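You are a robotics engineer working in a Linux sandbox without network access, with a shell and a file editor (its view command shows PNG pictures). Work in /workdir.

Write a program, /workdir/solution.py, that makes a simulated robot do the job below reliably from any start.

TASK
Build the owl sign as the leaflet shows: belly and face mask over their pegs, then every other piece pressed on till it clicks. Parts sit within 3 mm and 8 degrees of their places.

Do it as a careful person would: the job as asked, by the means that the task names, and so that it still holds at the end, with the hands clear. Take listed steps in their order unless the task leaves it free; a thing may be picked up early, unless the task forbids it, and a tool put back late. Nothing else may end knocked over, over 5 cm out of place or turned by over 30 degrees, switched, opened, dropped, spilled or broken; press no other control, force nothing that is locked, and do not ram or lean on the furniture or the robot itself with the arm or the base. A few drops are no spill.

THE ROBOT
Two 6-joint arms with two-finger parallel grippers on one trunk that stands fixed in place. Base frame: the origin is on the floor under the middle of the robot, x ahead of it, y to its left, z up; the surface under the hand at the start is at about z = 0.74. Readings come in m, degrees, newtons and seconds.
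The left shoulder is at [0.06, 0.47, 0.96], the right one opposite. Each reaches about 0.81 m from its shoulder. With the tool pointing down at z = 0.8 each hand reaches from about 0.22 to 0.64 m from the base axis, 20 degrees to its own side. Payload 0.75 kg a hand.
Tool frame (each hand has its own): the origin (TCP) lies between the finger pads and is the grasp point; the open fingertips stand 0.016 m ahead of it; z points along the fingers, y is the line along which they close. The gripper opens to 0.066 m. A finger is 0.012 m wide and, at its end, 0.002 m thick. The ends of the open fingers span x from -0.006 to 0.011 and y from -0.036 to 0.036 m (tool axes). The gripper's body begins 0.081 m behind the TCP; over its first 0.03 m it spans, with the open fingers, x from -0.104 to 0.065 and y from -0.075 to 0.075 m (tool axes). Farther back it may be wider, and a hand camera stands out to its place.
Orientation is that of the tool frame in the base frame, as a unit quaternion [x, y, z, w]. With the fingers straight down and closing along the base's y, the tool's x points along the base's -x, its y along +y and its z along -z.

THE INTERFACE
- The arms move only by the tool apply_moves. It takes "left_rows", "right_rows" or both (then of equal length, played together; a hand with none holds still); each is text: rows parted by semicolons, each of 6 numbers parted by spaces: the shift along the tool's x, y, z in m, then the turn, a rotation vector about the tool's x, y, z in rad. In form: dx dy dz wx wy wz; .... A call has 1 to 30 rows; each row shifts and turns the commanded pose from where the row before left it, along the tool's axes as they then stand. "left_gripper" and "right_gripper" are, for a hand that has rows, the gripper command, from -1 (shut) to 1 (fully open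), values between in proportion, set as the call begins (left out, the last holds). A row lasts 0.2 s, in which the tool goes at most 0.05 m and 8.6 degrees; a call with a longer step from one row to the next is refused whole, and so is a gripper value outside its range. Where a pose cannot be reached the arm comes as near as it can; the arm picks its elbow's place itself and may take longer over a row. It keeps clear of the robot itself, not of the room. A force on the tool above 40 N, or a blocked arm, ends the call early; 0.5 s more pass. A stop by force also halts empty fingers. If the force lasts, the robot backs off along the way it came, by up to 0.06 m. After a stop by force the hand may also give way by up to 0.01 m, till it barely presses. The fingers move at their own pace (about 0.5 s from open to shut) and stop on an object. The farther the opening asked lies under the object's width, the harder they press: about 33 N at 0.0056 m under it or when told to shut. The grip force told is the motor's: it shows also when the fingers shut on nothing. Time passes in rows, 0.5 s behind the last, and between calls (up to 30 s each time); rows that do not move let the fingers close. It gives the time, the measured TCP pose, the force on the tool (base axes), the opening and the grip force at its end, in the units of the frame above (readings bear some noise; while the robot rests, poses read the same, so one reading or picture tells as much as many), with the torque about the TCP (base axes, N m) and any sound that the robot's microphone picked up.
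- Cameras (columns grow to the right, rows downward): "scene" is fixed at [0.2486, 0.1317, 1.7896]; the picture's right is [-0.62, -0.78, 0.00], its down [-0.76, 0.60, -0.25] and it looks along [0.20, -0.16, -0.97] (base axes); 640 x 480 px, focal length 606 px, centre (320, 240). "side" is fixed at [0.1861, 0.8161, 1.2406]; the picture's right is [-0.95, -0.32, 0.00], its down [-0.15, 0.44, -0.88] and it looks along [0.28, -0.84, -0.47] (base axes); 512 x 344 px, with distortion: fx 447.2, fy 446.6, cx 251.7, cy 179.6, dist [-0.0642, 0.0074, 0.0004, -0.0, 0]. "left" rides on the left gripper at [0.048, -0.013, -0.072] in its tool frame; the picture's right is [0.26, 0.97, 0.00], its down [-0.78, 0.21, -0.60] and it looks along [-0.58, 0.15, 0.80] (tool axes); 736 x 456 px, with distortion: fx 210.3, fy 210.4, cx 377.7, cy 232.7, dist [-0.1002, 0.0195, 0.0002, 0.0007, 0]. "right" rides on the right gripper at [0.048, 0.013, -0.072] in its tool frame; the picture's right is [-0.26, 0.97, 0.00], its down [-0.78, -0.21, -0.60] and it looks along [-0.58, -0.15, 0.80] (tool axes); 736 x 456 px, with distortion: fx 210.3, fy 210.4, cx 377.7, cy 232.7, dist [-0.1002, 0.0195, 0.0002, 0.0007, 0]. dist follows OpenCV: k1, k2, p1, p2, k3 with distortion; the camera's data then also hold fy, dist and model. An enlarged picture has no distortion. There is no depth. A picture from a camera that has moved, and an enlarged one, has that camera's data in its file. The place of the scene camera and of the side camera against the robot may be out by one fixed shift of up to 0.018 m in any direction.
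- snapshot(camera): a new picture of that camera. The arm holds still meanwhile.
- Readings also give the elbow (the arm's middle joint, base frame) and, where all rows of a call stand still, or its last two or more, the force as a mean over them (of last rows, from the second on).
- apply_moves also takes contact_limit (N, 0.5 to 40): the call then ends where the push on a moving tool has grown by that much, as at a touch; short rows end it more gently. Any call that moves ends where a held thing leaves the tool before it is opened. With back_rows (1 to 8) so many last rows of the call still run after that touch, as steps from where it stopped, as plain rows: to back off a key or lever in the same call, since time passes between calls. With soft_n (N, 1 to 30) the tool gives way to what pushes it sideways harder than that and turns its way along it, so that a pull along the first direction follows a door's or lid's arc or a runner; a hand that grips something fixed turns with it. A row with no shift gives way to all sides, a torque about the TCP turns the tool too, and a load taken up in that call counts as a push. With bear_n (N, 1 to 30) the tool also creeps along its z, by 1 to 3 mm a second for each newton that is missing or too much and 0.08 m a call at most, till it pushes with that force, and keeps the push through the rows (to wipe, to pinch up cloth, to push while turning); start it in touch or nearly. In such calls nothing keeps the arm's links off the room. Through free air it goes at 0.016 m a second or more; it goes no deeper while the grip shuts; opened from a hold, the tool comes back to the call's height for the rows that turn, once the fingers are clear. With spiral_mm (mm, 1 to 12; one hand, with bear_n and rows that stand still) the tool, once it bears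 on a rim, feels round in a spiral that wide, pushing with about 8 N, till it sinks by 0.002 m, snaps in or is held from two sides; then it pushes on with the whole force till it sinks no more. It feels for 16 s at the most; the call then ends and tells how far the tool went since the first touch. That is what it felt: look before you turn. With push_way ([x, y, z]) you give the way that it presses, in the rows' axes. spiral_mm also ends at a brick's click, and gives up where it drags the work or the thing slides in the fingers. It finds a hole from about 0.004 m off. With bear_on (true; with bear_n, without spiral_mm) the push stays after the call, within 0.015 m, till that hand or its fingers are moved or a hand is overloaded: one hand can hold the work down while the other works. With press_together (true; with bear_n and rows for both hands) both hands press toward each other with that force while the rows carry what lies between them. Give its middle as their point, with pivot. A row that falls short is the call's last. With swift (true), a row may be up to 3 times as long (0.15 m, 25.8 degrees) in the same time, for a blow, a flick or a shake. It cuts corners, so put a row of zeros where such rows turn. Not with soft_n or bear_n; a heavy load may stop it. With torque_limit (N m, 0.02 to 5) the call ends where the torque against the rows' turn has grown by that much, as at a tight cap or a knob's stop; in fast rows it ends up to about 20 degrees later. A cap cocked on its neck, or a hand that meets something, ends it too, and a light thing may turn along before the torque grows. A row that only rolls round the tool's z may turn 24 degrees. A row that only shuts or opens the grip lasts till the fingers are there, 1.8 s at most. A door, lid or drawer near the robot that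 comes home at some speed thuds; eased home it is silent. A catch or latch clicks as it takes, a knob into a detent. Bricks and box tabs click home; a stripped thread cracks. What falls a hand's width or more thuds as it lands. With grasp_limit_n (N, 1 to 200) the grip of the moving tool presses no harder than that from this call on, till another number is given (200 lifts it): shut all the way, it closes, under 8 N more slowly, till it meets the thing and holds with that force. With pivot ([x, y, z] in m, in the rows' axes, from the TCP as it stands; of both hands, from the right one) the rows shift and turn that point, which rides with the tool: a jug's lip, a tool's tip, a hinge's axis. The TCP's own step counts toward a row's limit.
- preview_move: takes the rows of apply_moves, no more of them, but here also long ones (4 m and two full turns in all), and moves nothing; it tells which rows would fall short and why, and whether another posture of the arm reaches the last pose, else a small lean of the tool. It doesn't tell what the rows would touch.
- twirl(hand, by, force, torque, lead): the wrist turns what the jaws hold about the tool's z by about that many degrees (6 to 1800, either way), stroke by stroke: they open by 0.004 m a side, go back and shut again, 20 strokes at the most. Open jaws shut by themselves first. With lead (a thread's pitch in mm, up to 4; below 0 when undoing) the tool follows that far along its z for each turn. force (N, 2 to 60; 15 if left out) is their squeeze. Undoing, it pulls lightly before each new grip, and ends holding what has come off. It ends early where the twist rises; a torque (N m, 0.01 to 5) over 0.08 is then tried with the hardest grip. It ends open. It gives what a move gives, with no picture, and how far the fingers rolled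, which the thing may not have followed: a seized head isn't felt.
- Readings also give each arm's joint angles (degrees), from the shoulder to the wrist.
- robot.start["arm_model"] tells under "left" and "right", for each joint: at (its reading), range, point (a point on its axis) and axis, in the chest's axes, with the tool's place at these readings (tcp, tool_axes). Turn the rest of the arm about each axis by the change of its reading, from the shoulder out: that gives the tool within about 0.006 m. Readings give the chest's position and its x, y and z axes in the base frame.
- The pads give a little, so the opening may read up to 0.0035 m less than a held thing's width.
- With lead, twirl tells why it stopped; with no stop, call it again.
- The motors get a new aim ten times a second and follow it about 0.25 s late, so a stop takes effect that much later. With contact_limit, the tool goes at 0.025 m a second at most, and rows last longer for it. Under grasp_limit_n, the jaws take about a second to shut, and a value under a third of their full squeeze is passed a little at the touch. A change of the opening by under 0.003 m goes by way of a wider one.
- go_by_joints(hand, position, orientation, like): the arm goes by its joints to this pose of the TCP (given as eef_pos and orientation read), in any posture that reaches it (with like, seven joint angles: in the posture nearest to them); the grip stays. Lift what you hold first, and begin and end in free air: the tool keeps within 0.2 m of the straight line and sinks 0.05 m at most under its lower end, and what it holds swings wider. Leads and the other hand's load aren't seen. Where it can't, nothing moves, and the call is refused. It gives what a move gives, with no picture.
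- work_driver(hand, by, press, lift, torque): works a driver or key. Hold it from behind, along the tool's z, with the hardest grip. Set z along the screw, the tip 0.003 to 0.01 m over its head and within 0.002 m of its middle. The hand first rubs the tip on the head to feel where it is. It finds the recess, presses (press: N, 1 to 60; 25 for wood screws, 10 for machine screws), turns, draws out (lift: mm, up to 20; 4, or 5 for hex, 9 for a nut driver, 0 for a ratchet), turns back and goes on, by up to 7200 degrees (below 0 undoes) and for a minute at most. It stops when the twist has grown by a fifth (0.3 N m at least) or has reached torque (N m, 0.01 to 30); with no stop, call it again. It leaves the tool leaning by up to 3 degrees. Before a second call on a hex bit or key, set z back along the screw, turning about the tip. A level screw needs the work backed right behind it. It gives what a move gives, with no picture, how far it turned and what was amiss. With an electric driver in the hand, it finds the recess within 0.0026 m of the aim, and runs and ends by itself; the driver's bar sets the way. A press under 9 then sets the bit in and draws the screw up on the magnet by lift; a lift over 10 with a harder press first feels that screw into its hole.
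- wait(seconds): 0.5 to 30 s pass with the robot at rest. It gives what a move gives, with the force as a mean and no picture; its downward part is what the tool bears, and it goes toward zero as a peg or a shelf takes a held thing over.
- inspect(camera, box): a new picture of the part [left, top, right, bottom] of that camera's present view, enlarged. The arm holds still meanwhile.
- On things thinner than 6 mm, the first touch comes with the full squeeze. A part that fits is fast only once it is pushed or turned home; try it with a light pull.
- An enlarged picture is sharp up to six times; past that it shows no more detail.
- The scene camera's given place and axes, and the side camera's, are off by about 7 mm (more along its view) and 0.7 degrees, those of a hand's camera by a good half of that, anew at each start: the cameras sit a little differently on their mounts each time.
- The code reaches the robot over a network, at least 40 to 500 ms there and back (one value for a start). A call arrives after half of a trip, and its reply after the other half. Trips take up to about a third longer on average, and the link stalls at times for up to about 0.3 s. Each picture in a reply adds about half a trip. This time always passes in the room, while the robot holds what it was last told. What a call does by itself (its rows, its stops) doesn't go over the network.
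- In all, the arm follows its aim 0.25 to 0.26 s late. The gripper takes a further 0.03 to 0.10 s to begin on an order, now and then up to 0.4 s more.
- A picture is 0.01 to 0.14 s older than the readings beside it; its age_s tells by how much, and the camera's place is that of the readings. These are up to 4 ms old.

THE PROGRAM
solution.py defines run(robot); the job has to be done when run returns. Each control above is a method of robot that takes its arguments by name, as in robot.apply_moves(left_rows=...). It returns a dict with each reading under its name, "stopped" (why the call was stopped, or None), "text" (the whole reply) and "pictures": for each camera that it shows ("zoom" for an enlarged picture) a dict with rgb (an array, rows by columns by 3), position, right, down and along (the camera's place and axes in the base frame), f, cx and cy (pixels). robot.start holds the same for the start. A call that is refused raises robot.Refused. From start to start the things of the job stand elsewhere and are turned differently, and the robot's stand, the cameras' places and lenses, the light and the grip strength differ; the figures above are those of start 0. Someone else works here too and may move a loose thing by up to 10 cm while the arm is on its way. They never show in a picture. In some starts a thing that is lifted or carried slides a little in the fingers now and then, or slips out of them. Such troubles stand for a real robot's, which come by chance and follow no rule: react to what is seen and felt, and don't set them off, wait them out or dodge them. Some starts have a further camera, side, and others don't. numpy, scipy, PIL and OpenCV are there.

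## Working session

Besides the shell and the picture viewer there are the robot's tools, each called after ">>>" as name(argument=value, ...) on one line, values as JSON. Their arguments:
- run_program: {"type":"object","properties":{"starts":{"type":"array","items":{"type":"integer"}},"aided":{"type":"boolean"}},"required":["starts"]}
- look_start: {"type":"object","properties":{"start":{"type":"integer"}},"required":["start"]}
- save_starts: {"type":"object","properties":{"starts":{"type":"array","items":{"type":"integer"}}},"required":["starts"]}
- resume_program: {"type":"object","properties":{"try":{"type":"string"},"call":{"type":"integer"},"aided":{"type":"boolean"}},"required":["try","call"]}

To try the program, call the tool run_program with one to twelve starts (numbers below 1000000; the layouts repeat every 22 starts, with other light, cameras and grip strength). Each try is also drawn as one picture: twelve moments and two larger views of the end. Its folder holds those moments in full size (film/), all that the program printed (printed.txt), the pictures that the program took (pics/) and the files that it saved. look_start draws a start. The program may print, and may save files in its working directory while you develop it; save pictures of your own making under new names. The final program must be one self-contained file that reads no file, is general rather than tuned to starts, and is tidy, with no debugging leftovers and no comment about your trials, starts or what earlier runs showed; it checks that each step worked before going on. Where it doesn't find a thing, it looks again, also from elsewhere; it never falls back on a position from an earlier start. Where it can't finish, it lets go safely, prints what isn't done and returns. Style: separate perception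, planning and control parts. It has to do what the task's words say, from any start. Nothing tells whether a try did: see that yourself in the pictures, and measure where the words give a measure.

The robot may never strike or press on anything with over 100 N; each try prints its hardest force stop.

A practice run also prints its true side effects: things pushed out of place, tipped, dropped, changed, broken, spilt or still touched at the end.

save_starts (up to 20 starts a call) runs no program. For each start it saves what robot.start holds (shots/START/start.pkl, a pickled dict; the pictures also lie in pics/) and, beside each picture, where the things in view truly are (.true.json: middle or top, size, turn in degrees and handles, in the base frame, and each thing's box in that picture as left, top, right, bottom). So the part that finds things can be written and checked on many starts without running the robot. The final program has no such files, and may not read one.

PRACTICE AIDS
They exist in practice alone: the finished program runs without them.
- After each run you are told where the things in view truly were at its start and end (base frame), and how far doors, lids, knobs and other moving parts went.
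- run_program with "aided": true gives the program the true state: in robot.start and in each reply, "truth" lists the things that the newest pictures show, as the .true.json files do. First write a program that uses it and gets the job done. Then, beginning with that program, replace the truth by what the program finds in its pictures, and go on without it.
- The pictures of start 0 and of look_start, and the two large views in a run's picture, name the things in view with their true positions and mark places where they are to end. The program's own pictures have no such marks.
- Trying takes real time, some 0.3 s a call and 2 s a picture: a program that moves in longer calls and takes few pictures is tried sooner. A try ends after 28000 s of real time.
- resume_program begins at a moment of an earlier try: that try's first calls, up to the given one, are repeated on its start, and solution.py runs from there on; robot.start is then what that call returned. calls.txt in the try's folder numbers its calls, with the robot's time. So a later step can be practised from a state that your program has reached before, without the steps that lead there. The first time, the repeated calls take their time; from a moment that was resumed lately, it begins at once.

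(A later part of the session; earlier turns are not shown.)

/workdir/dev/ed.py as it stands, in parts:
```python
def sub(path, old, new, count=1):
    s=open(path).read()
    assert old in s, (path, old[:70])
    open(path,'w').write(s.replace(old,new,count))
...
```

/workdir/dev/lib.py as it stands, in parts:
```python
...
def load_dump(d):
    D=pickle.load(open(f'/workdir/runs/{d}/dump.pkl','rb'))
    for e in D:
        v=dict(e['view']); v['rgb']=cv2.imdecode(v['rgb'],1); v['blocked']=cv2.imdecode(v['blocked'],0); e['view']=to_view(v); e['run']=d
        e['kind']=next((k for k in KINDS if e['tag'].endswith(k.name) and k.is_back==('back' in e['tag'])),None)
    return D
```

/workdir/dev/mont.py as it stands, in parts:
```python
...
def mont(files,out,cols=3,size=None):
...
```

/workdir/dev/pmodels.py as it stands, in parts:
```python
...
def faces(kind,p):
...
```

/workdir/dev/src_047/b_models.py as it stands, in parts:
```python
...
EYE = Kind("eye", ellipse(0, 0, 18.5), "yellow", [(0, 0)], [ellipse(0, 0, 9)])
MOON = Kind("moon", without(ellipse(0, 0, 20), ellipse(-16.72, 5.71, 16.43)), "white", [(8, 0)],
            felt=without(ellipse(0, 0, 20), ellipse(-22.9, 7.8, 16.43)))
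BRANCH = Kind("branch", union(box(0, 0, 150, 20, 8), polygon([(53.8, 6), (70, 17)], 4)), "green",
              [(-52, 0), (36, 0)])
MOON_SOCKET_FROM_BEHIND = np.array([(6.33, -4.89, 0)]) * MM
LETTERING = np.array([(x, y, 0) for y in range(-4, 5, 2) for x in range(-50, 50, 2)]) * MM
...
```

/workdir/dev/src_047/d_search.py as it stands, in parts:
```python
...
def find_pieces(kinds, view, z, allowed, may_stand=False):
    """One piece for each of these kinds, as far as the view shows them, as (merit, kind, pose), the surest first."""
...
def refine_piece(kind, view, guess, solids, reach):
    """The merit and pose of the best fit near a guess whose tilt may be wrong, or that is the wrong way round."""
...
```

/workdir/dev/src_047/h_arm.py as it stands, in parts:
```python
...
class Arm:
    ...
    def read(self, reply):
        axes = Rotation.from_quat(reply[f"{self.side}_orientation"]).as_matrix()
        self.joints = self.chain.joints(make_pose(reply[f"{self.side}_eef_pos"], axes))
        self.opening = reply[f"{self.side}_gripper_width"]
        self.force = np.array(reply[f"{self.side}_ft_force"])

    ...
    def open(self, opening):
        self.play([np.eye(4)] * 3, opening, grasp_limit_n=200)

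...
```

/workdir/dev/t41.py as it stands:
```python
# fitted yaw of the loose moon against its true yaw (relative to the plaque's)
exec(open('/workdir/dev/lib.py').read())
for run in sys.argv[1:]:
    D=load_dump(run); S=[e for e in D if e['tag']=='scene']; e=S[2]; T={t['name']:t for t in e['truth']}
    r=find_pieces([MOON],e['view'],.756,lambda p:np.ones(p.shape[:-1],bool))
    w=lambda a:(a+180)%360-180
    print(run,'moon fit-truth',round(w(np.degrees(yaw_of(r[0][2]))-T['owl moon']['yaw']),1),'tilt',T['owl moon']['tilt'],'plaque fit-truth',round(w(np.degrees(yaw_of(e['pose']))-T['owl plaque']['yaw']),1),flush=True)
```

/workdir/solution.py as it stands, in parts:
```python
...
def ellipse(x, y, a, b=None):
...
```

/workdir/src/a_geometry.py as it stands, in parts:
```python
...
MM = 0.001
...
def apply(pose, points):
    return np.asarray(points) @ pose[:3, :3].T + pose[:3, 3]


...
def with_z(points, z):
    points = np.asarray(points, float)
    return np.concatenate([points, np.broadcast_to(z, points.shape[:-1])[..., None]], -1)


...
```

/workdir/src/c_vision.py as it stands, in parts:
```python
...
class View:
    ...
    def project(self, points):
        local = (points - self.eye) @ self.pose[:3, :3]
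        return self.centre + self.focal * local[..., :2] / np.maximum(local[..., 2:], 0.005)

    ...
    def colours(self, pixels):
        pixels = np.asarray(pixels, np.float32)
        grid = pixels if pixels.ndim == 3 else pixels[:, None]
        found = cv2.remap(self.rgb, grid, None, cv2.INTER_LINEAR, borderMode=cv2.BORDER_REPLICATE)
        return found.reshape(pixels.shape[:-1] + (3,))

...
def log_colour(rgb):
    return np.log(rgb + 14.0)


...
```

View /workdir/runs/047_start2204/film.png

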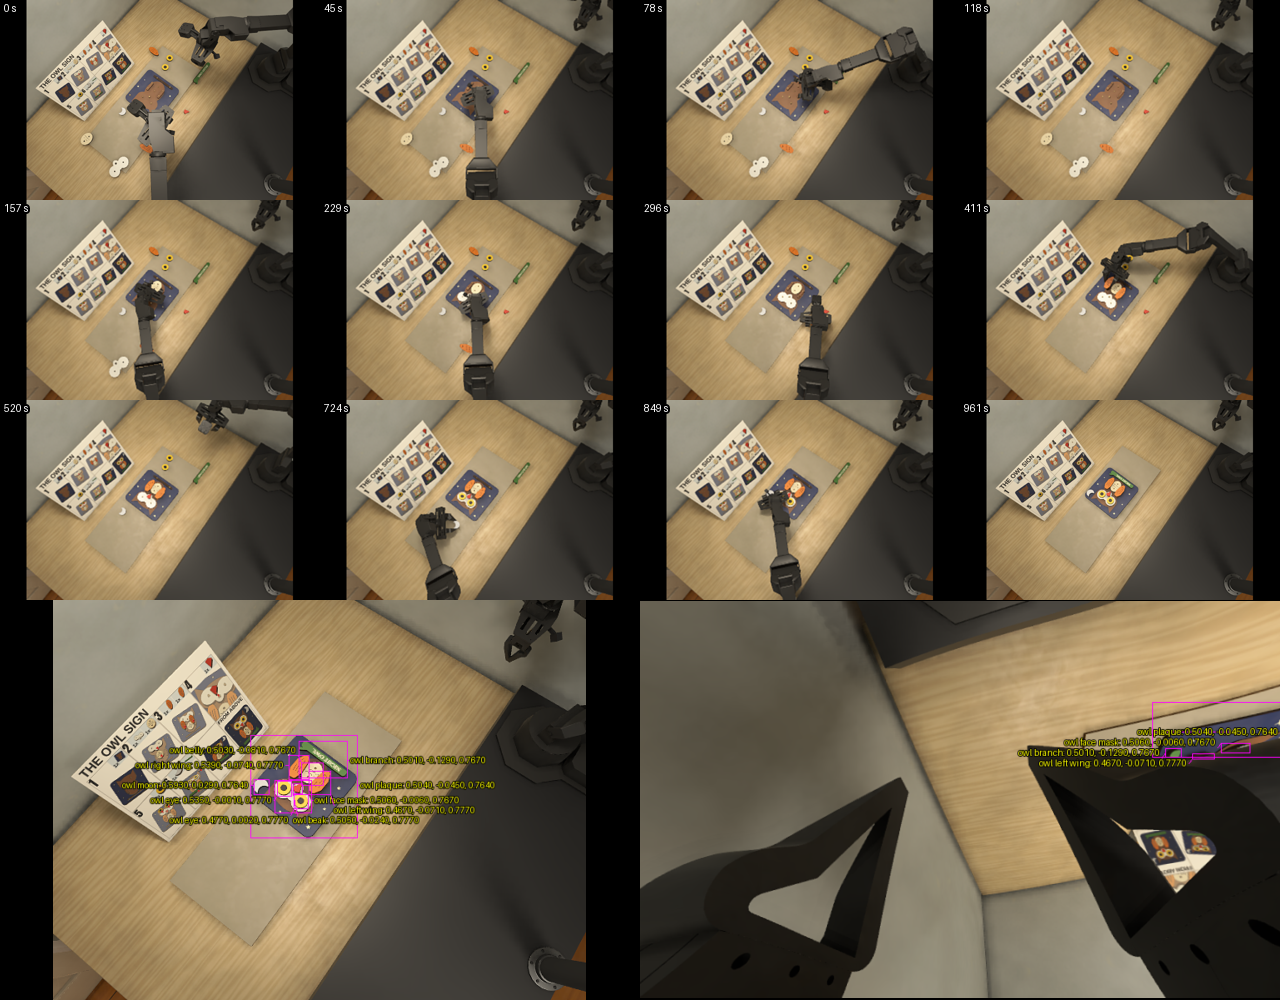

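```bash
cd /workdir && cat > dev/t42.py <<'E'
# the square socket of an upside-down moon, in the back kind's frame
exec(open('/workdir/dev/lib.py').read())
B=MOON.faces[1]
for e in load_dump('046_start1106'):
    if e['tag']=='piece moon' and e['n']>870:
        v=e['view']; r=find_pieces([B],v,e['pose'][2,3],lambda p:np.ones(p.shape[:-1],bool))
        if not r: continue
        m,p=refine_piece(B,v,r[0][2],[],.003)
        ax=np.arange(-8,8,.05); g=with_z(np.stack(np.meshgrid(ax-8,ax),-1),0.)*MM
        l=log_colour(v.colours(v.project(apply(p,g)))).mean(-1)
        t=(np.median(l[:20])+np.median(l[140:180,140:180]))/2
        c=max(cv2.findContours((l<t).astype(np.uint8),cv2.RETR_EXTERNAL,cv2.CHAIN_APPROX_NONE)[0],key=cv2.contourArea)
        (x,y),(w,h),a=cv2.minAreaRect(c)
        print(e['n'],f'merit {m:.2f} centre {x*.05-16:.2f} {y*.05-8:.2f} size {w*.05:.1f} {h*.05:.1f} angle {(a+45)%90-45:.1f}')
E
python3 dev/t42.py; sed -n 1,62p src/g_planner.py
```

```text
876 merit 0.89 centre -8.02 -0.32 size 7.5 7.5 angle 2.4
962 merit 0.86 centre -8.03 -0.36 size 7.5 7.4 angle 2.6
963 merit 0.87 centre -8.04 -0.40 size 7.4 7.1 angle 2.7
1051 merit 0.93 centre -7.98 -0.31 size 7.6 7.6 angle 2.3
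1136 merit 0.97 centre -8.10 -0.34 size 7.7 7.7 angle 2.2
1229 merit 0.85 centre -8.01 -0.39 size 7.5 7.5 angle 2.5
1230 merit 0.84 centre -8.03 -0.47 size 7.5 7.3 angle 2.3


# ----------------------------------------------------------------------------
# Planning: grasps, places to put a piece down, pressing poses and paths
# ----------------------------------------------------------------------------

def skewed(grips, skews):
    """The grips, and the same turned to either side; closing fingers turn the piece back into line."""
    return grips + [(point, angle + side * skew, cost + 1 + (skew / 15) ** 2)
                    for point, angle, cost in grips for skew in skews for side in (-1, 1)]


# For each kind: where the fingertips may go in mm, the direction of closing in degrees, and a cost.
GRIPS = {
    BELLY: [((0, 0), angle, (angle / 14) ** 2) for angle in range(-24, 25, 8)],
    MASK: [((29 * side, 0), 90 + side * angle, ((angle - 20) / 20) ** 2)
           for side in (-1, 1) for angle in range(4, 41, 6)],
    RIGHT_WING: skewed([((-0.5, y), 0, cost) for y, cost in ((1, 6), (5, 0.5), (8, 0))], (12, 24)),
    LEFT_WING: skewed([((0.5, y), 0, cost) for y, cost in ((1, 6), (5, 0.5), (8, 0))], (12, 24)),
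    BEAK: [((-0.9 * side, 3.2), -25.6 * side, 0) for side in (-1, 1)] + [((0, 7.2), 0, 0.4), ((0, 0), 90, 1.0)],
    EYE: [((0, 0), angle, 0) for angle in range(0, 180, 15)],
    MOON: [((5.8, -2), 161.1 + angle, (angle / 14) ** 2) for angle in range(-24, 25, 12)]
    + [((0, 0), 71.1 + angle, 0.3 + (angle / 18) ** 2) for angle in range(-24, 25, 8)],
    BRANCH: skewed([((x, 0), 90, (x / 55) ** 2) for x in (-62, -45, -30, -15, 0, 15, 30, 40)], (12, 24, 36, 48)),
}
LEANS, GRASP_LEANS = np.radians(np.arange(-40, 51, 5)), np.radians(np.arange(-45, 61, 5))
FINGER_ROOM = 5 * MM
TRAVEL_ROOM = 20 * MM
LOOK_HEIGHT = 45 * MM
REGRASP_COST, NUDGE_COST = 3.0, 18.0


def tool_at(tip, axes):
    """The tool's pose with the middle of its fingertips at this point."""
    return make_pose(tip - axes @ TIP, axes)


class Grasps:
    """All ways to hold a kind of piece: the tool's pose in the piece's frame, the width to span and a cost.

    A piece that is upside down is held at a steep lean, from which the wrist can turn it far enough.
    """

    def __init__(self, kind):
        grips, leans, depths = GRIPS[kind.front], GRASP_LEANS, (8 * MM, 6.5 * MM) if kind is BELLY else (8 * MM,)
        if kind.is_back:
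            grips, leans = [((-x, y), -angle, cost) for (x, y), angle, cost in grips], leans[np.abs(leans) > 0.6]
        grasps = [self.grasp(kind, *grip, heading, lean, depth)
                  for grip, heading, lean, depth in itertools.product(grips, (0, np.pi), leans, depths)]
        usable = [grasp for grasp in grasps if grasp[1] < FULL_OPENING - 8 * MM]
        self.poses, self.widths, self.costs = map(np.array, zip(*usable))

    @staticmethod
    def grasp(kind, point, angle, cost, heading, lean, depth):
        """Leaning fingers grip near their tips' low corner, and their low edges cross the piece's rim behind it."""
        frame, axes = flat_pose(*np.multiply(point, MM), 0, np.radians(angle - 90)), tool_axes(heading, lean)
        downhill = np.copysign(1, lean) * axes[:, 0]
        tip = -downhill * min(abs(lean), 0.6) * 5 * MM
        tip[2] = TIP_HALF_WIDTH * abs(downhill[2]) - depth
        ring = apply(inverse(frame), kind.felt_ring)
        along = (ring[:, 0] - tip[0]) * np.sign(downhill[0])
        gripped = ring[np.abs(along) < TIP_HALF_WIDTH, 1]
```

```bash
cd /workdir && python3 - <<'E'
exec(open('dev/ed.py').read())
p='src/b_models.py'
sub(p,'ellipse(-16.72, 5.71, 16.43)','ellipse(-16.96, 4.96, 16.43)')
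sub(p,'ellipse(-22.9, 7.8, 16.43)','ellipse(-23.2, 6.8, 16.43)')
sub(p,'(6.33, -4.89, 0)','(6.74, -4.31, 0)')
p='src/g_planner.py'
sub(p,'((5.8, -2), 161.1 + angle','((5.9, -1.7), 163.7 + angle')
sub(p,'71.1 + angle','73.7 + angle')
E
python3 dev/t42.py | head -3; python3 dev/t41.py 042_start1108 042_start1116 042_start1117; dev/build.sh; awk 'length>120' solution.py; python3 -B -c "import solution; print('ok')"; cp -r src dev/src_048
```

```text
876 merit 0.90 centre -8.02 0.05 size 7.6 7.5 angle 0.0
962 merit 0.87 centre -8.02 -0.02 size 7.4 7.5 angle 0.0
963 merit 0.87 centre -8.05 -0.05 size 7.0 7.2 angle 0.0
042_start1108 moon fit-truth 0.5 tilt 0 plaque fit-truth 0.1
042_start1116 moon fit-truth 0.2 tilt 0 plaque fit-truth 0.2
042_start1117 moon fit-truth 0.4 tilt 0 plaque fit-truth -0.4
2228 solution.py
ok
```

>>> run_program(starts=[2212,2213,2214,2215,2216,2217,2218,2219,2220,2221,2222,2223], aided=false)

```text
start 2212: the program ran to its end; ended at 787 s after 449 calls; force stops 0; side effects: none; picture: runs/048_start2212/film.png
truly, at the start (base frame, m): owl plaque middle [0.488, -0.025, 0.764], turned -90.0 degrees; owl belly middle [0.514, 0.331, 0.751], turned 166.0 degrees; owl face mask middle [0.649, 0.181, 0.751], turned -111.0 degrees; owl branch middle [0.281, -0.148, 0.745], turned -82.0 degrees; owl right wing middle [0.607, -0.268, 0.754], turned 94.0 degrees; owl left wing middle [0.531, 0.197, 0.754], turned -105.0 degrees; owl beak middle [0.538, -0.237, 0.754], turned 28.0 degrees; owl eye middle [0.672, -0.12, 0.745], turned 97.0 degrees; owl eye middle [0.589, -0.352, 0.754], turned 52.0 degrees; owl moon middle [0.402, 0.172, 0.754], turned -13.0 degrees; beige work board middle [0.493, -0.025, 0.744], turned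 -90.0 degrees
truly, at the end (base frame, m): owl plaque middle [0.492, -0.02, 0.764], turned -90.0 degrees; owl belly middle [0.456, -0.02, 0.767], turned -90.0 degrees; owl face mask middle [0.532, -0.02, 0.767], turned -90.0 degrees; owl branch middle [0.408, -0.02, 0.767], turned -90.0 degrees; owl right wing middle [0.465, -0.056, 0.777], turned -90.0 degrees; owl left wing middle [0.465, 0.016, 0.777], turned -91.0 degrees; owl beak middle [0.513, -0.02, 0.777], turned -90.0 degrees; owl eye middle [0.538, 0.009, 0.777], turned 119.0 degrees; owl eye middle [0.538, -0.049, 0.777], turned -151.0 degrees; owl moon middle [0.569, -0.106, 0.764], turned -90.0 degrees
The owl sign is built.

start 2213: the program ran to its end; ended at 1333 s after 637 calls; force stops 0; side effects: none; picture: runs/048_start2213/film.png
truly, at the start (base frame, m): owl plaque middle [0.515, 0.024, 0.764], turned -179.0 degrees; owl belly middle [0.343, 0.172, 0.751], turned 89.0 degrees; owl face mask middle [0.575, 0.228, 0.754], turned 93.0 degrees; owl branch middle [0.618, -0.283, 0.754], turned -174.0 degrees; owl right wing middle [0.453, -0.214, 0.754], turned -91.0 degrees; owl left wing middle [0.52, 0.38, 0.751], turned -35.0 degrees; owl beak middle [0.288, -0.114, 0.745], turned -173.0 degrees; owl eye middle [0.314, 0.009, 0.745], turned 1.0 degrees; owl eye middle [0.54, -0.191, 0.754], turned -163.0 degrees; owl moon middle [0.629, 0.369, 0.753], turned 3.0 degrees; beige work board middle [0.493, 0.025, 0.744], turned -90.0 degrees
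truly, at the end (base frame, m): owl plaque middle [0.523, 0.03, 0.764], turned -179.0 degrees; owl belly middle [0.523, 0.065, 0.767], turned -179.0 degrees; owl face mask middle [0.524, -0.01, 0.767], turned -179.0 degrees; owl branch middle [0.523, 0.113, 0.767], turned -179.0 degrees; owl right wing middle [0.487, 0.056, 0.777], turned -179.0 degrees; owl left wing middle [0.559, 0.057, 0.777], turned -180.0 degrees; owl beak middle [0.523, 0.008, 0.777], turned -179.0 degrees; owl eye middle [0.495, -0.017, 0.777], turned -58.0 degrees; owl eye middle [0.553, -0.016, 0.777], turned 107.0 degrees; owl moon middle [0.438, -0.049, 0.764], turned -179.0 degrees
Setback: the left arm did not get through: stopped in row 10 (left hand): the held thing left the tool; the commanded pose is now the measured one.
Setback: the left arm did not get through: stopped in row 7 (left hand): the held thing left the tool; the commanded pose is now the measured one.
Setback: the right arm did not get through: stopped in row 5 (right hand): the held thing left the tool; the commanded pose is now the measured one.
The owl sign is built.

start 2214: the program ran to its end; ended at 732 s after 421 calls; force stops 0; side effects: none; picture: runs/048_start2214/film.png
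truly, at the start (base frame, m): owl plaque middle [0.488, 0.025, 0.764], turned -90.0 degrees; owl belly middle [0.5, 0.411, 0.745], turned 20.0 degrees; owl face mask middle [0.581, 0.289, 0.754], turned 77.0 degrees; owl branch middle [0.54, -0.21, 0.754], turned 28.0 degrees; owl right wing middle [0.298, -0.025, 0.745], turned -180.0 degrees; owl left wing middle [0.395, 0.256, 0.754], turned -64.0 degrees; owl beak middle [0.449, -0.358, 0.745], turned -85.0 degrees; owl eye middle [0.682, -0.18, 0.745], turned 7.0 degrees; owl eye middle [0.378, -0.29, 0.754], turned -40.0 degrees; owl moon middle [0.636, 0.138, 0.751], turned 58.0 degrees; beige work board middle [0.493, 0.025, 0.744], turned -90.0 degrees
truly, at the end (base frame, m): owl plaque middle [0.48, 0.034, 0.764], turned -89.0 degrees; owl belly middle [0.444, 0.033, 0.767], turned -89.0 degrees; owl face mask middle [0.52, 0.035, 0.767], turned -89.0 degrees; owl branch middle [0.396, 0.032, 0.767], turned -89.0 degrees; owl right wing middle [0.454, -0.003, 0.777], turned -88.0 degrees; owl left wing middle [0.452, 0.07, 0.777], turned -89.0 degrees; owl beak middle [0.501, 0.034, 0.777], turned -89.0 degrees; owl eye middle [0.525, 0.064, 0.777], turned 17.0 degrees; owl eye middle [0.527, 0.006, 0.777], turned 133.0 degrees; owl moon middle [0.56, -0.05, 0.764], turned -89.0 degrees
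The owl sign is built.

start 2215: the program ran to its end; ended at 938 s after 454 calls; force stops 0; side effects: none; picture: runs/048_start2215/film.png
truly, at the start (base frame, m): owl plaque middle [0.462, -0.093, 0.764], turned -92.0 degrees; owl belly middle [0.41, 0.128, 0.754], turned -85.0 degrees; owl face mask middle [0.643, 0.103, 0.745], turned -68.0 degrees; owl branch middle [0.531, -0.405, 0.754], turned -106.0 degrees; owl right wing middle [0.491, -0.254, 0.754], turned -113.0 degrees; owl left wing middle [0.469, 0.207, 0.754], turned 165.0 degrees; owl beak middle [0.678, -0.232, 0.745], turned 68.0 degrees; owl eye middle [0.714, -0.318, 0.745], turned -20.0 degrees; owl eye middle [0.36, -0.284, 0.754], turned -52.0 degrees; owl moon middle [0.54, 0.239, 0.754], turned 106.0 degrees; beige work board middle [0.467, -0.094, 0.744], turned -92.0 degrees
truly, at the end (base frame, m): owl plaque middle [0.467, -0.09, 0.764], turned -91.0 degrees; owl belly middle [0.431, -0.089, 0.767], turned -90.0 degrees; owl face mask middle [0.507, -0.091, 0.767], turned -91.0 degrees; owl branch middle [0.384, -0.088, 0.767], turned -91.0 degrees; owl right wing middle [0.44, -0.125, 0.777], turned -91.0 degrees; owl left wing middle [0.441, -0.053, 0.777], turned -92.0 degrees; owl beak middle [0.489, -0.09, 0.777], turned -91.0 degrees; owl eye middle [0.513, -0.12, 0.777], turned -57.0 degrees; owl eye middle [0.514, -0.062, 0.777], turned 112.0 degrees; owl moon middle [0.543, -0.177, 0.764], turned -91.0 degrees
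The owl sign is built.

start 2216: the program ran to its end; ended at 995 s after 538 calls; force stops 0; side effects: none; picture: runs/048_start2216/film.png
truly, at the start (base frame, m): owl plaque middle [0.488, 0.025, 0.764], turned -90.0 degrees; owl belly middle [0.456, 0.19, 0.754], turned -157.0 degrees; owl face mask middle [0.341, 0.182, 0.752], turned -179.0 degrees; owl branch middle [0.565, -0.269, 0.754], turned 153.0 degrees; owl right wing middle [0.291, 0.032, 0.745], turned -132.0 degrees; owl left wing middle [0.439, 0.36, 0.754], turned -27.0 degrees; owl beak middle [0.563, -0.153, 0.754], turned 149.0 degrees; owl eye middle [0.272, -0.093, 0.745], turned 34.0 degrees; owl eye middle [0.364, -0.271, 0.754], turned -3.0 degrees; owl moon middle [0.665, 0.148, 0.745], turned 10.0 degrees; beige work board middle [0.493, 0.025, 0.744], turned -90.0 degrees
truly, at the end (base frame, m): owl plaque middle [0.491, 0.025, 0.764], turned -90.0 degrees; owl belly middle [0.455, 0.025, 0.767], turned -90.0 degrees; owl face mask middle [0.531, 0.025, 0.767], turned -90.0 degrees; owl branch middle [0.408, 0.025, 0.767], turned -90.0 degrees; owl right wing middle [0.464, -0.011, 0.777], turned -89.0 degrees; owl left wing middle [0.464, 0.061, 0.777], turned -90.0 degrees; owl beak middle [0.513, 0.025, 0.777], turned -90.0 degrees; owl eye middle [0.537, 0.054, 0.777], turned 79.0 degrees; owl eye middle [0.537, -0.004, 0.777], turned -159.0 degrees; owl moon middle [0.57, -0.061, 0.764], turned -90.0 degrees
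Setback: the right arm did not get through: stopped in row 11 (right hand): the held thing left the tool; the commanded pose is now the measured one.
The owl sign is built.

start 2217: the program ran to its end; ended at 827 s after 462 calls; force stops 0; side effects: none; picture: runs/048_start2217/film.png
truly, at the start (base frame, m): owl plaque middle [0.416, -0.009, 0.764], turned 170.0 degrees; owl belly middle [0.61, 0.002, 0.754], turned 32.0 degrees; owl face mask middle [0.609, 0.139, 0.754], turned 77.0 degrees; owl branch middle [0.539, -0.313, 0.754], turned 83.0 degrees; owl right wing middle [0.287, -0.295, 0.745], turned 10.0 degrees; owl left wing middle [0.393, 0.239, 0.754], turned 109.0 degrees; owl beak middle [0.343, -0.317, 0.752], turned 169.0 degrees; owl eye middle [0.443, -0.169, 0.754], turned -83.0 degrees; owl eye middle [0.586, -0.164, 0.754], turned -31.0 degrees; owl moon middle [0.481, 0.319, 0.754], turned -70.0 degrees; beige work board middle [0.494, 0.002, 0.744], turned -92.0 degrees
truly, at the end (base frame, m): owl plaque middle [0.419, -0.002, 0.764], turned 169.0 degrees; owl belly middle [0.426, 0.033, 0.767], turned 169.0 degrees; owl face mask middle [0.411, -0.04, 0.767], turned 169.0 degrees; owl branch middle [0.435, 0.08, 0.767], turned 169.0 degrees; owl right wing middle [0.389, 0.032, 0.777], turned 170.0 degrees; owl left wing middle [0.459, 0.018, 0.777], turned 168.0 degrees; owl beak middle [0.415, -0.023, 0.777], turned 169.0 degrees; owl eye middle [0.438, -0.052, 0.777], turned 55.0 degrees; owl eye middle [0.382, -0.041, 0.777], turned 2.0 degrees; owl moon middle [0.32, -0.062, 0.764], turned 169.0 degrees
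The owl sign is built.

start 2218: the program ran to its end; ended at 1071 s after 525 calls; force stops 0; side effects: none; picture: runs/048_start2218/film.png
truly, at the start (base frame, m): owl plaque middle [0.538, 0.025, 0.764], turned -90.0 degrees; owl belly middle [0.429, 0.341, 0.754], turned 111.0 degrees; owl face mask middle [0.598, 0.192, 0.754], turned 1.0 degrees; owl branch middle [0.725, -0.205, 0.745], turned -82.0 degrees; owl right wing middle [0.296, -0.182, 0.745], turned -95.0 degrees; owl left wing middle [0.351, -0.027, 0.745], turned -26.0 degrees; owl beak middle [0.585, -0.196, 0.754], turned 0.0 degrees; owl eye middle [0.527, -0.207, 0.754], turned -148.0 degrees; owl eye middle [0.366, -0.337, 0.745], turned 158.0 degrees; owl moon middle [0.622, 0.346, 0.754], turned 99.0 degrees; beige work board middle [0.543, 0.025, 0.744], turned -90.0 degrees
truly, at the end (base frame, m): owl plaque middle [0.54, 0.026, 0.764], turned -90.0 degrees; owl belly middle [0.504, 0.025, 0.767], turned -90.0 degrees; owl face mask middle [0.58, 0.026, 0.767], turned -90.0 degrees; owl branch middle [0.457, 0.025, 0.767], turned -90.0 degrees; owl right wing middle [0.514, -0.011, 0.777], turned -89.0 degrees; owl left wing middle [0.513, 0.062, 0.777], turned -90.0 degrees; owl beak middle [0.562, 0.026, 0.777], turned -90.0 degrees; owl eye middle [0.586, 0.055, 0.777], turned 50.0 degrees; owl eye middle [0.586, -0.003, 0.777], turned 70.0 degrees; owl moon middle [0.619, -0.06, 0.764], turned -90.0 degrees
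Setback: the eye is not where it was.
The owl sign is built.

start 2219: the program ran to its end; ended at 1213 s after 603 calls; force stops 0; side effects: none; picture: runs/048_start2219/film.png
truly, at the start (base frame, m): owl plaque middle [0.538, -0.025, 0.764], turned -90.0 degrees; owl belly middle [0.348, 0.171, 0.745], turned 0.0 degrees; owl face mask middle [0.682, 0.205, 0.753], turned -130.0 degrees; owl branch middle [0.612, -0.353, 0.754], turned -93.0 degrees; owl right wing middle [0.274, -0.146, 0.745], turned 159.0 degrees; owl left wing middle [0.507, 0.289, 0.754], turned 142.0 degrees; owl beak middle [0.464, -0.369, 0.752], turned 113.0 degrees; owl eye middle [0.722, -0.29, 0.745], turned -135.0 degrees; owl eye middle [0.373, -0.169, 0.745], turned 69.0 degrees; owl moon middle [0.595, 0.311, 0.754], turned -91.0 degrees; beige work board middle [0.543, -0.025, 0.744], turned -90.0 degrees
truly, at the end (base frame, m): owl plaque middle [0.547, -0.02, 0.764], turned -89.0 degrees; owl belly middle [0.511, -0.021, 0.767], turned -89.0 degrees; owl face mask middle [0.586, -0.019, 0.767], turned -89.0 degrees; owl branch middle [0.463, -0.021, 0.767], turned -89.0 degrees; owl right wing middle [0.52, -0.056, 0.777], turned -89.0 degrees; owl left wing middle [0.519, 0.016, 0.777], turned -89.0 degrees; owl beak middle [0.568, -0.019, 0.777], turned -89.0 degrees; owl eye middle [0.593, -0.048, 0.777], turned -120.0 degrees; owl eye middle [0.592, 0.01, 0.777], turned 160.0 degrees; owl moon middle [0.626, -0.104, 0.764], turned -90.0 degrees
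Setback: the branch does not go over its pegs.
The owl sign is built.

start 2220: the program ran to its end; ended at 910 s after 462 calls; force stops 0; side effects: none; picture: runs/048_start2220/film.png
truly, at the start (base frame, m): owl plaque middle [0.409, 0.039, 0.764], turned -2.0 degrees; owl belly middle [0.31, 0.255, 0.745], turned 43.0 degrees; owl face mask middle [0.642, 0.269, 0.751], turned 60.0 degrees; owl branch middle [0.407, -0.367, 0.745], turned 21.0 degrees; owl right wing middle [0.424, -0.218, 0.754], turned 178.0 degrees; owl left wing middle [0.514, 0.382, 0.751], turned -178.0 degrees; owl beak middle [0.515, -0.302, 0.754], turned -48.0 degrees; owl eye middle [0.592, -0.058, 0.754], turned 129.0 degrees; owl eye middle [0.348, -0.154, 0.751], turned -163.0 degrees; owl moon middle [0.523, 0.269, 0.754], turned -87.0 degrees; beige work board middle [0.493, 0.025, 0.744], turned -90.0 degrees
truly, at the end (base frame, m): owl plaque middle [0.413, 0.045, 0.764], turned -2.0 degrees; owl belly middle [0.411, 0.009, 0.767], turned -2.0 degrees; owl face mask middle [0.414, 0.084, 0.767], turned -2.0 degrees; owl branch middle [0.409, -0.039, 0.767], turned -2.0 degrees; owl right wing middle [0.448, 0.016, 0.777], turned -2.0 degrees; owl left wing middle [0.376, 0.019, 0.777], turned -3.0 degrees; owl beak middle [0.413, 0.066, 0.777], turned -3.0 degrees; owl eye middle [0.443, 0.089, 0.777], turned 126.0 degrees; owl eye middle [0.385, 0.092, 0.777], turned 88.0 degrees; owl moon middle [0.501, 0.119, 0.764], turned -2.0 degrees
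Setback: the left arm did not get through: stopped in row 20 (left hand): the held thing left the tool; the commanded pose is now the measured one.
Setback: the left arm did not get through: stopped in row 8 (left hand): the held thing left the tool; the commanded pose is now the measured one.
The owl sign is built.

start 2221: the program ran to its end; ended at 791 s after 418 calls; force stops 0; side effects: none; picture: runs/048_start2221/film.png
truly, at the start (base frame, m): owl plaque middle [0.481, 0.032, 0.764], turned -90.0 degrees; owl belly middle [0.386, 0.298, 0.754], turned -48.0 degrees; owl face mask middle [0.549, 0.222, 0.754], turned -90.0 degrees; owl branch middle [0.609, -0.203, 0.754], turned 106.0 degrees; owl right wing middle [0.349, -0.288, 0.753], turned -171.0 degrees; owl left wing middle [0.616, 0.319, 0.754], turned -179.0 degrees; owl beak middle [0.44, -0.312, 0.752], turned -140.0 degrees; owl eye middle [0.522, -0.123, 0.754], turned -86.0 degrees; owl eye middle [0.493, -0.299, 0.754], turned -110.0 degrees; owl moon middle [0.305, 0.145, 0.745], turned 110.0 degrees; beige work board middle [0.486, 0.032, 0.744], turned -90.0 degrees
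truly, at the end (base frame, m): owl plaque middle [0.48, 0.03, 0.764], turned -89.0 degrees; owl belly middle [0.444, 0.03, 0.767], turned -90.0 degrees; owl face mask middle [0.52, 0.031, 0.767], turned -89.0 degrees; owl branch middle [0.397, 0.029, 0.767], turned -90.0 degrees; owl right wing middle [0.454, -0.007, 0.777], turned -89.0 degrees; owl left wing middle [0.453, 0.066, 0.777], turned -90.0 degrees; owl beak middle [0.502, 0.03, 0.777], turned -89.0 degrees; owl eye middle [0.526, 0.059, 0.777], turned -108.0 degrees; owl eye middle [0.527, 0.001, 0.777], turned 58.0 degrees; owl moon middle [0.559, -0.055, 0.764], turned -89.0 degrees
Setback: the beak is not where it was.
The owl sign is built.

start 2222: the program ran to its end; ended at 238 s after 153 calls; force stops 0; side effects: owl plaque is still touched; picture: runs/048_start2222/film.png
truly, at the start (base frame, m): owl plaque middle [0.371, 0.017, 0.764], turned -93.0 degrees; owl belly middle [0.545, 0.197, 0.754], turned 134.0 degrees; owl face mask middle [0.401, 0.286, 0.754], turned 154.0 degrees; owl branch middle [0.543, -0.17, 0.754], turned -11.0 degrees; owl right wing middle [0.3, -0.156, 0.745], turned 35.0 degrees; owl left wing middle [0.643, 0.329, 0.745], turned 171.0 degrees; owl beak middle [0.507, -0.317, 0.754], turned -47.0 degrees; owl eye middle [0.381, -0.287, 0.754], turned 115.0 degrees; owl eye middle [0.52, -0.246, 0.754], turned 80.0 degrees; owl moon middle [0.521, 0.33, 0.754], turned 85.0 degrees; beige work board middle [0.487, 0.016, 0.744], turned -87.0 degrees
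truly, at the end (base frame, m): owl plaque middle [0.275, 0.528, 0.984], turned -89.0 degrees; owl belly middle [0.244, 0.529, 1.003], turned -89.0 degrees; owl face mask middle [0.401, 0.286, 0.754], turned 154.0 degrees; owl branch middle [0.543, -0.17, 0.754], turned -11.0 degrees; owl right wing middle [0.3, -0.156, 0.745], turned 35.0 degrees; owl left wing middle [0.643, 0.329, 0.745], turned 171.0 degrees; owl beak middle [0.507, -0.317, 0.754], turned -47.0 degrees; owl eye middle [0.381, -0.287, 0.754], turned 115.0 degrees; owl eye middle [0.52, -0.246, 0.754], turned 80.0 degrees; owl moon middle [0.521, 0.33, 0.754], turned 85.0 degrees
Setback: the plaque is not where it was.
Setback: the plaque is not to be seen.
Setback: the plaque is not to be seen.
Setback: the plaque is not to be seen.
Setback: the plaque is not to be seen.
Setback: the plaque is not to be seen.
Setback: the plaque is not to be seen.
Setback: the plaque is not to be seen.
Not done: belly, face mask, left wing, right wing, beak, eye, eye, moon, branch.

start 2223: the program ran to its end; ended at 774 s after 430 calls; force stops 0; side effects: none; picture: runs/048_start2223/film.png
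truly, at the start (base frame, m): owl plaque middle [0.478, -0.083, 0.764], turned -91.0 degrees; owl belly middle [0.642, 0.109, 0.75], turned -148.0 degrees; owl face mask middle [0.518, 0.209, 0.754], turned 72.0 degrees; owl branch middle [0.337, -0.435, 0.753], turned 79.0 degrees; owl right wing middle [0.331, -0.223, 0.75], turned -14.0 degrees; owl left wing middle [0.419, 0.189, 0.754], turned 13.0 degrees; owl beak middle [0.668, -0.273, 0.745], turned 62.0 degrees; owl eye middle [0.462, -0.373, 0.754], turned 95.0 degrees; owl eye middle [0.537, -0.281, 0.754], turned -122.0 degrees; owl moon middle [0.424, 0.084, 0.754], turned -24.0 degrees; beige work board middle [0.483, -0.083, 0.744], turned -91.0 degrees
truly, at the end (base frame, m): owl plaque middle [0.476, -0.084, 0.764], turned -91.0 degrees; owl belly middle [0.441, -0.084, 0.767], turned -91.0 degrees; owl face mask middle [0.516, -0.085, 0.767], turned -91.0 degrees; owl branch middle [0.393, -0.083, 0.767], turned -91.0 degrees; owl right wing middle [0.449, -0.12, 0.777], turned -90.0 degrees; owl left wing middle [0.45, -0.048, 0.777], turned -91.0 degrees; owl beak middle [0.498, -0.085, 0.777], turned -91.0 degrees; owl eye middle [0.522, -0.114, 0.777], turned -41.0 degrees; owl eye middle [0.523, -0.056, 0.777], turned 3.0 degrees; owl moon middle [0.553, -0.171, 0.764], turned -91.0 degrees
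The owl sign is built.
```

```bash
cd /workdir; cat runs/048_start2222/calls.txt | sed -n 55,125p | cut -c1-120 | paste - - - ; ls runs/048_start2222/pics | grep png | tr '\n' ' '
```

```text
55 113.2 s inspect	56 113.4 s inspect	57 113.6 s inspect
58 113.7 s inspect	59 125.0 s apply_moves	60 128.0 s apply_moves
61 128.1 s inspect	62 130.3 s apply_moves	63 131.5 s apply_moves
64 132.9 s apply_moves	65 133.9 s apply_moves	66 135.3 s apply_moves
67 136.3 s apply_moves	68 138.9 s apply_moves	69 140.2 s apply_moves
70 142.4 s apply_moves	71 142.5 s inspect	72 150.7 s apply_moves
73 155.5 s apply_moves	74 157.3 s apply_moves	75 158.6 s apply_moves
76 159.6 s apply_moves	77 160.8 s apply_moves	78 161.8 s apply_moves
79 164.5 s apply_moves	80 166.6 s apply_moves	81 166.7 s inspect
82 169.2 s apply_moves	83 170.4 s apply_moves	84 171.5 s apply_moves
85 172.5 s apply_moves	86 173.5 s apply_moves	87 174.8 s apply_moves
88 176.0 s apply_moves	89 177.2 s apply_moves	90 178.3 s apply_moves
91 180.7 s apply_moves	92 181.9 s apply_moves	93 184.2 s apply_moves
94 184.3 s inspect	95 190.6 s apply_moves	96 190.7 s inspect
97 191.0 s inspect	98 193.0 s apply_moves	99 194.0 s apply_moves
100 195.1 s apply_moves	101 196.1 s apply_moves	102 197.3 s apply_moves
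103 198.7 s apply_moves	104 199.7 s apply_moves	105 202.3 s apply_moves
106 202.4 s inspect	107 203.8 s inspect	108 206.2 s apply_moves
109 212.2 s apply_moves	110 214.4 s apply_moves	111 225.5 s apply_moves
112 225.6 s inspect	113 225.8 s inspect	114 225.9 s inspect
115 226.1 s inspect	116 226.3 s inspect	117 226.5 s inspect
118 227.5 s inspect	119 227.7 s inspect	120 227.9 s inspect
121 228.1 s inspect	122 228.2 s inspect	123 228.4 s inspect
124 229.6 s inspect	125 229.8 s inspect	
000_left.png 000_right.png 000_scene.png 000_side.png 004_zoom.png 005_zoom.png 006_zoom.png 007_zoom.png 008_zoom.png 009_zoom.png 013_zoom.png 016_zoom.png 017_zoom.png 020_zoom.png 024_zoom.png 027_zoom.png 033_zoom.png 034_zoom.png 035_zoom.png 036_zoom.png 037_zoom.png 038_zoom.png 042_zoom.png 046_zoom.png 049_zoom.png 053_zoom.png 056_zoom.png 062_zoom.png 063_zoom.png 064_zoom.png 065_zoom.png 066_zoom.png 067_zoom.png 068_zoom.png 069_zoom.png 070_zoom.png 071_zoom.png 072_zoom.png 073_zoom.png 077_zoom.png 089_zoom.png 101_zoom.png 116_zoom.png 119_zoom.png 120_zoom.png 130_zoom.png 131_zoom.png 137_zoom.png 138_zoom.png 140_zoom.png 141_zoom.png 142_zoom.png 143_zoom.png 144_zoom.png 145_zoom.png 146_zoom.png 147_zoom.png 148_zoom.png 149_zoom.png 150_zoom.png 151_zoom.png 152_zoom.png 153_zoom.png 154_zoom.png 155_zoom.png 156_zoom.png 157_zoom.png 158_zoom.png 159_zoom.png 160_zoom.png 161_zoom.png 162_zoom.png 163_zoom.png 164_zoom.png 165_zoom.png 166_zoom.png 167_zoom.png 168_zoom.png 169_zoom.png 170_zoom.png 171_zoom.png 172_zoom.png 173_zoom.png 174_zoom.png 175_zoom.png 176_zoom.png 178_zoom.png 179_zoom.png 180_zoom.png 
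```

View /workdir/runs/048_start2222/film.png

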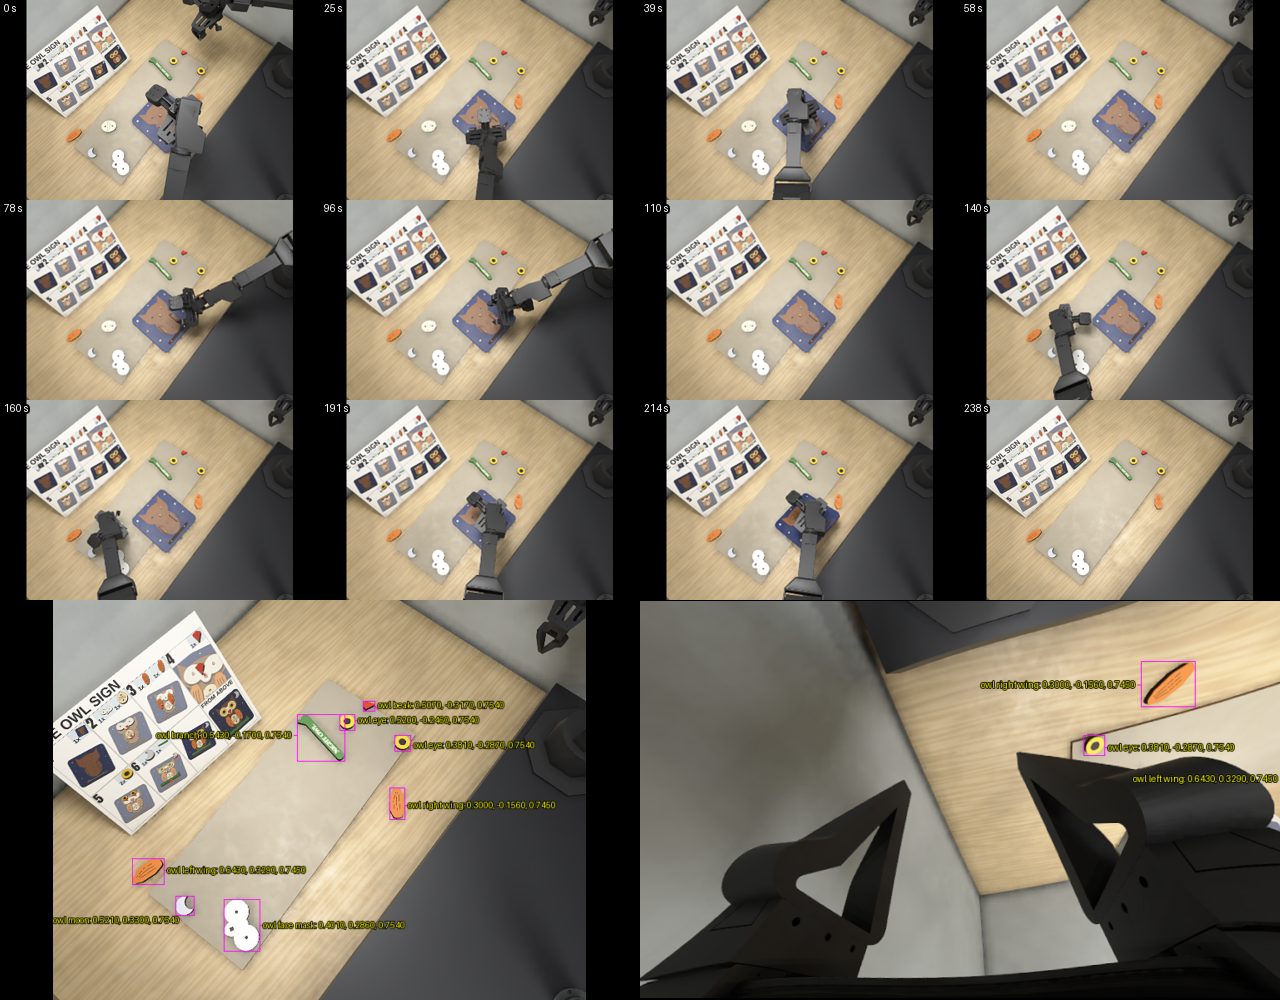

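```bash
cd /workdir && python3 - <<'E'
import sys,cv2; sys.path.insert(0,'dev')
from mont import mont
fs=[f'runs/048_start2222/pics/{n}_zoom.png' for n in (116,119,120,130,131,137)]
mont([cv2.imread(f) for f in fs],'view/a.jpg',3,(520,325))
E
grep -n "def release_height" -A6 src/*.py; grep -n "def opening_for" -A4 src/*.py; sed -n '/^PLAQUE_LAYERS/,$p' src/b_models.py; sed -n 62,75p src/g_planner.py
```

```text
src/g_planner.py:82:def release_height(kind):
src/g_planner.py-83-    """How far over its seat a piece may be let go."""
src/g_planner.py-84-    return {BELLY: 4 * MM, MASK: 5 * MM}.get(kind, 2 * MM)
src/g_planner.py-85-
src/g_planner.py-86-
src/g_planner.py-87-class Pick:
src/g_planner.py-88-    """A planned grasp: which arm, the tool's pose, the width it closes on, and the cost of the whole step."""
src/g_planner.py:78:def opening_for(width):
src/g_planner.py-79-    return np.minimum(width + 2 * FINGER_ROOM, FULL_OPENING)
src/g_planner.py-80-
src/g_planner.py-81-
src/g_planner.py-82-def release_height(kind):
PLAQUE_LAYERS = [prism(BASE, 115, -10, 0, 8), prism(BODY, 115, 0, 3), prism(BAR, 115, 0, 3)]
PLAQUE_STUDS = [prism(pad, 60, 3, 13) for pad in PADS] + [prism(peg, 100, 0, top) for peg, top in PEGS]
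BOARD_THICKNESS = 9 * MM
BOARD_SLAB = slab((-135, 135), (-340, 340), -9.0, 0.0)
LEAFLET_HALF_WIDTH, LEAFLET_SLOPE = 0.215, 0.3


def mounted(plaque, done):
    """The solids that stand on the plaque at this pose once these steps are done."""
    return [apply(plaque, stud) for stud in PLAQUE_STUDS] + [kind.solid(plaque @ place) for kind, place in done]


# The gripper in the tool frame. Each finger is a wedge whose end is a short edge along x.
FULL_OPENING = 0.066
TIP = np.array([3, 0, 16]) * MM
TIP_HALF_WIDTH = 5 * MM
FINGER_SECTIONS = [((16, -2, 8, 0, 2), (-40, -21, 20, 4, 25)), ((-38, -21, 20, 4, 27), (-58, -21, 24, 4, 30)),
                   ((-58, -30, 10, 4, 40), (-70, -60, 10, 4, 60))]
HAND_BLOCKS = [slab((-104, 65), (-75, 75), -81.0, -111.0), slab((35, 62), (-30, 30), -62.0, -81.0),
               slab((-60, 60), (-60, 60), -111.0, -240.0)]


def finger_solids(opening):
    return [np.array([[(x, side * (opening / 2 / MM + y), z) for x, y in ((x0, y0), (x1, y0), (x1, y1), (x0, y1))]
                      for z, x0, x1, y0, y1 in section]) * MM for section in FINGER_SECTIONS for side in (-1, 1)]


def surface_points(rings, fractions, per_side):
    """Points on the walls of a four-sided solid."""
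    levels = rings[0] + np.reshape(fractions, (-1, 1, 1)) * (rings[1] - rings[0])
    steps = np.arange(per_side)[:, None, None, None] / per_side
    return (levels + steps * (np.roll(levels, 1, 1) - levels)).reshape(-1, 3)


FINGER_POINTS = np.vstack([surface_points(rings, [0, 0.06, 0.15, 0.3, 0.55, 1], 2) for rings in finger_solids(0)[:2]])
FINGER_SIDES = np.repeat([[0, -0.5, 0], [0, 0.5, 0]], len(FINGER_POINTS) // 2, 0)
HAND_POINTS = np.vstack([surface_points(rings, [0, 1], count) for rings, count in zip(HAND_BLOCKS, (5, 2, 2))])


def finger_points(openings):
    return FINGER_POINTS + np.asarray(openings)[..., None, None] * FINGER_SIDES
        gripped = ring[np.abs(along) < TIP_HALF_WIDTH, 1]
        passed = ring[(along > -TIP_HALF_WIDTH) & (along < TIP_HALF_WIDTH + 0.8 * depth * np.tan(abs(lean) + 0.3)), 1]
        tip[1] = (passed.max() + passed.min()) / 2
        cost += 0.5 * (lean / 0.5) ** 2 + (np.ptp(passed) - np.ptp(gripped)) / (3 * MM) + (8 * MM - depth) / (3 * MM)
        return frame @ tool_at(tip, axes), np.ptp(passed), cost


GRASPS = {kind: Grasps(kind) for kind in KINDS}


def way_out(poses):
    """The most upward direction that keeps a piece midway between the fingers."""
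    closing = poses[..., :3, 1]
    return unit(UP - closing[..., 2:] * closing)
```

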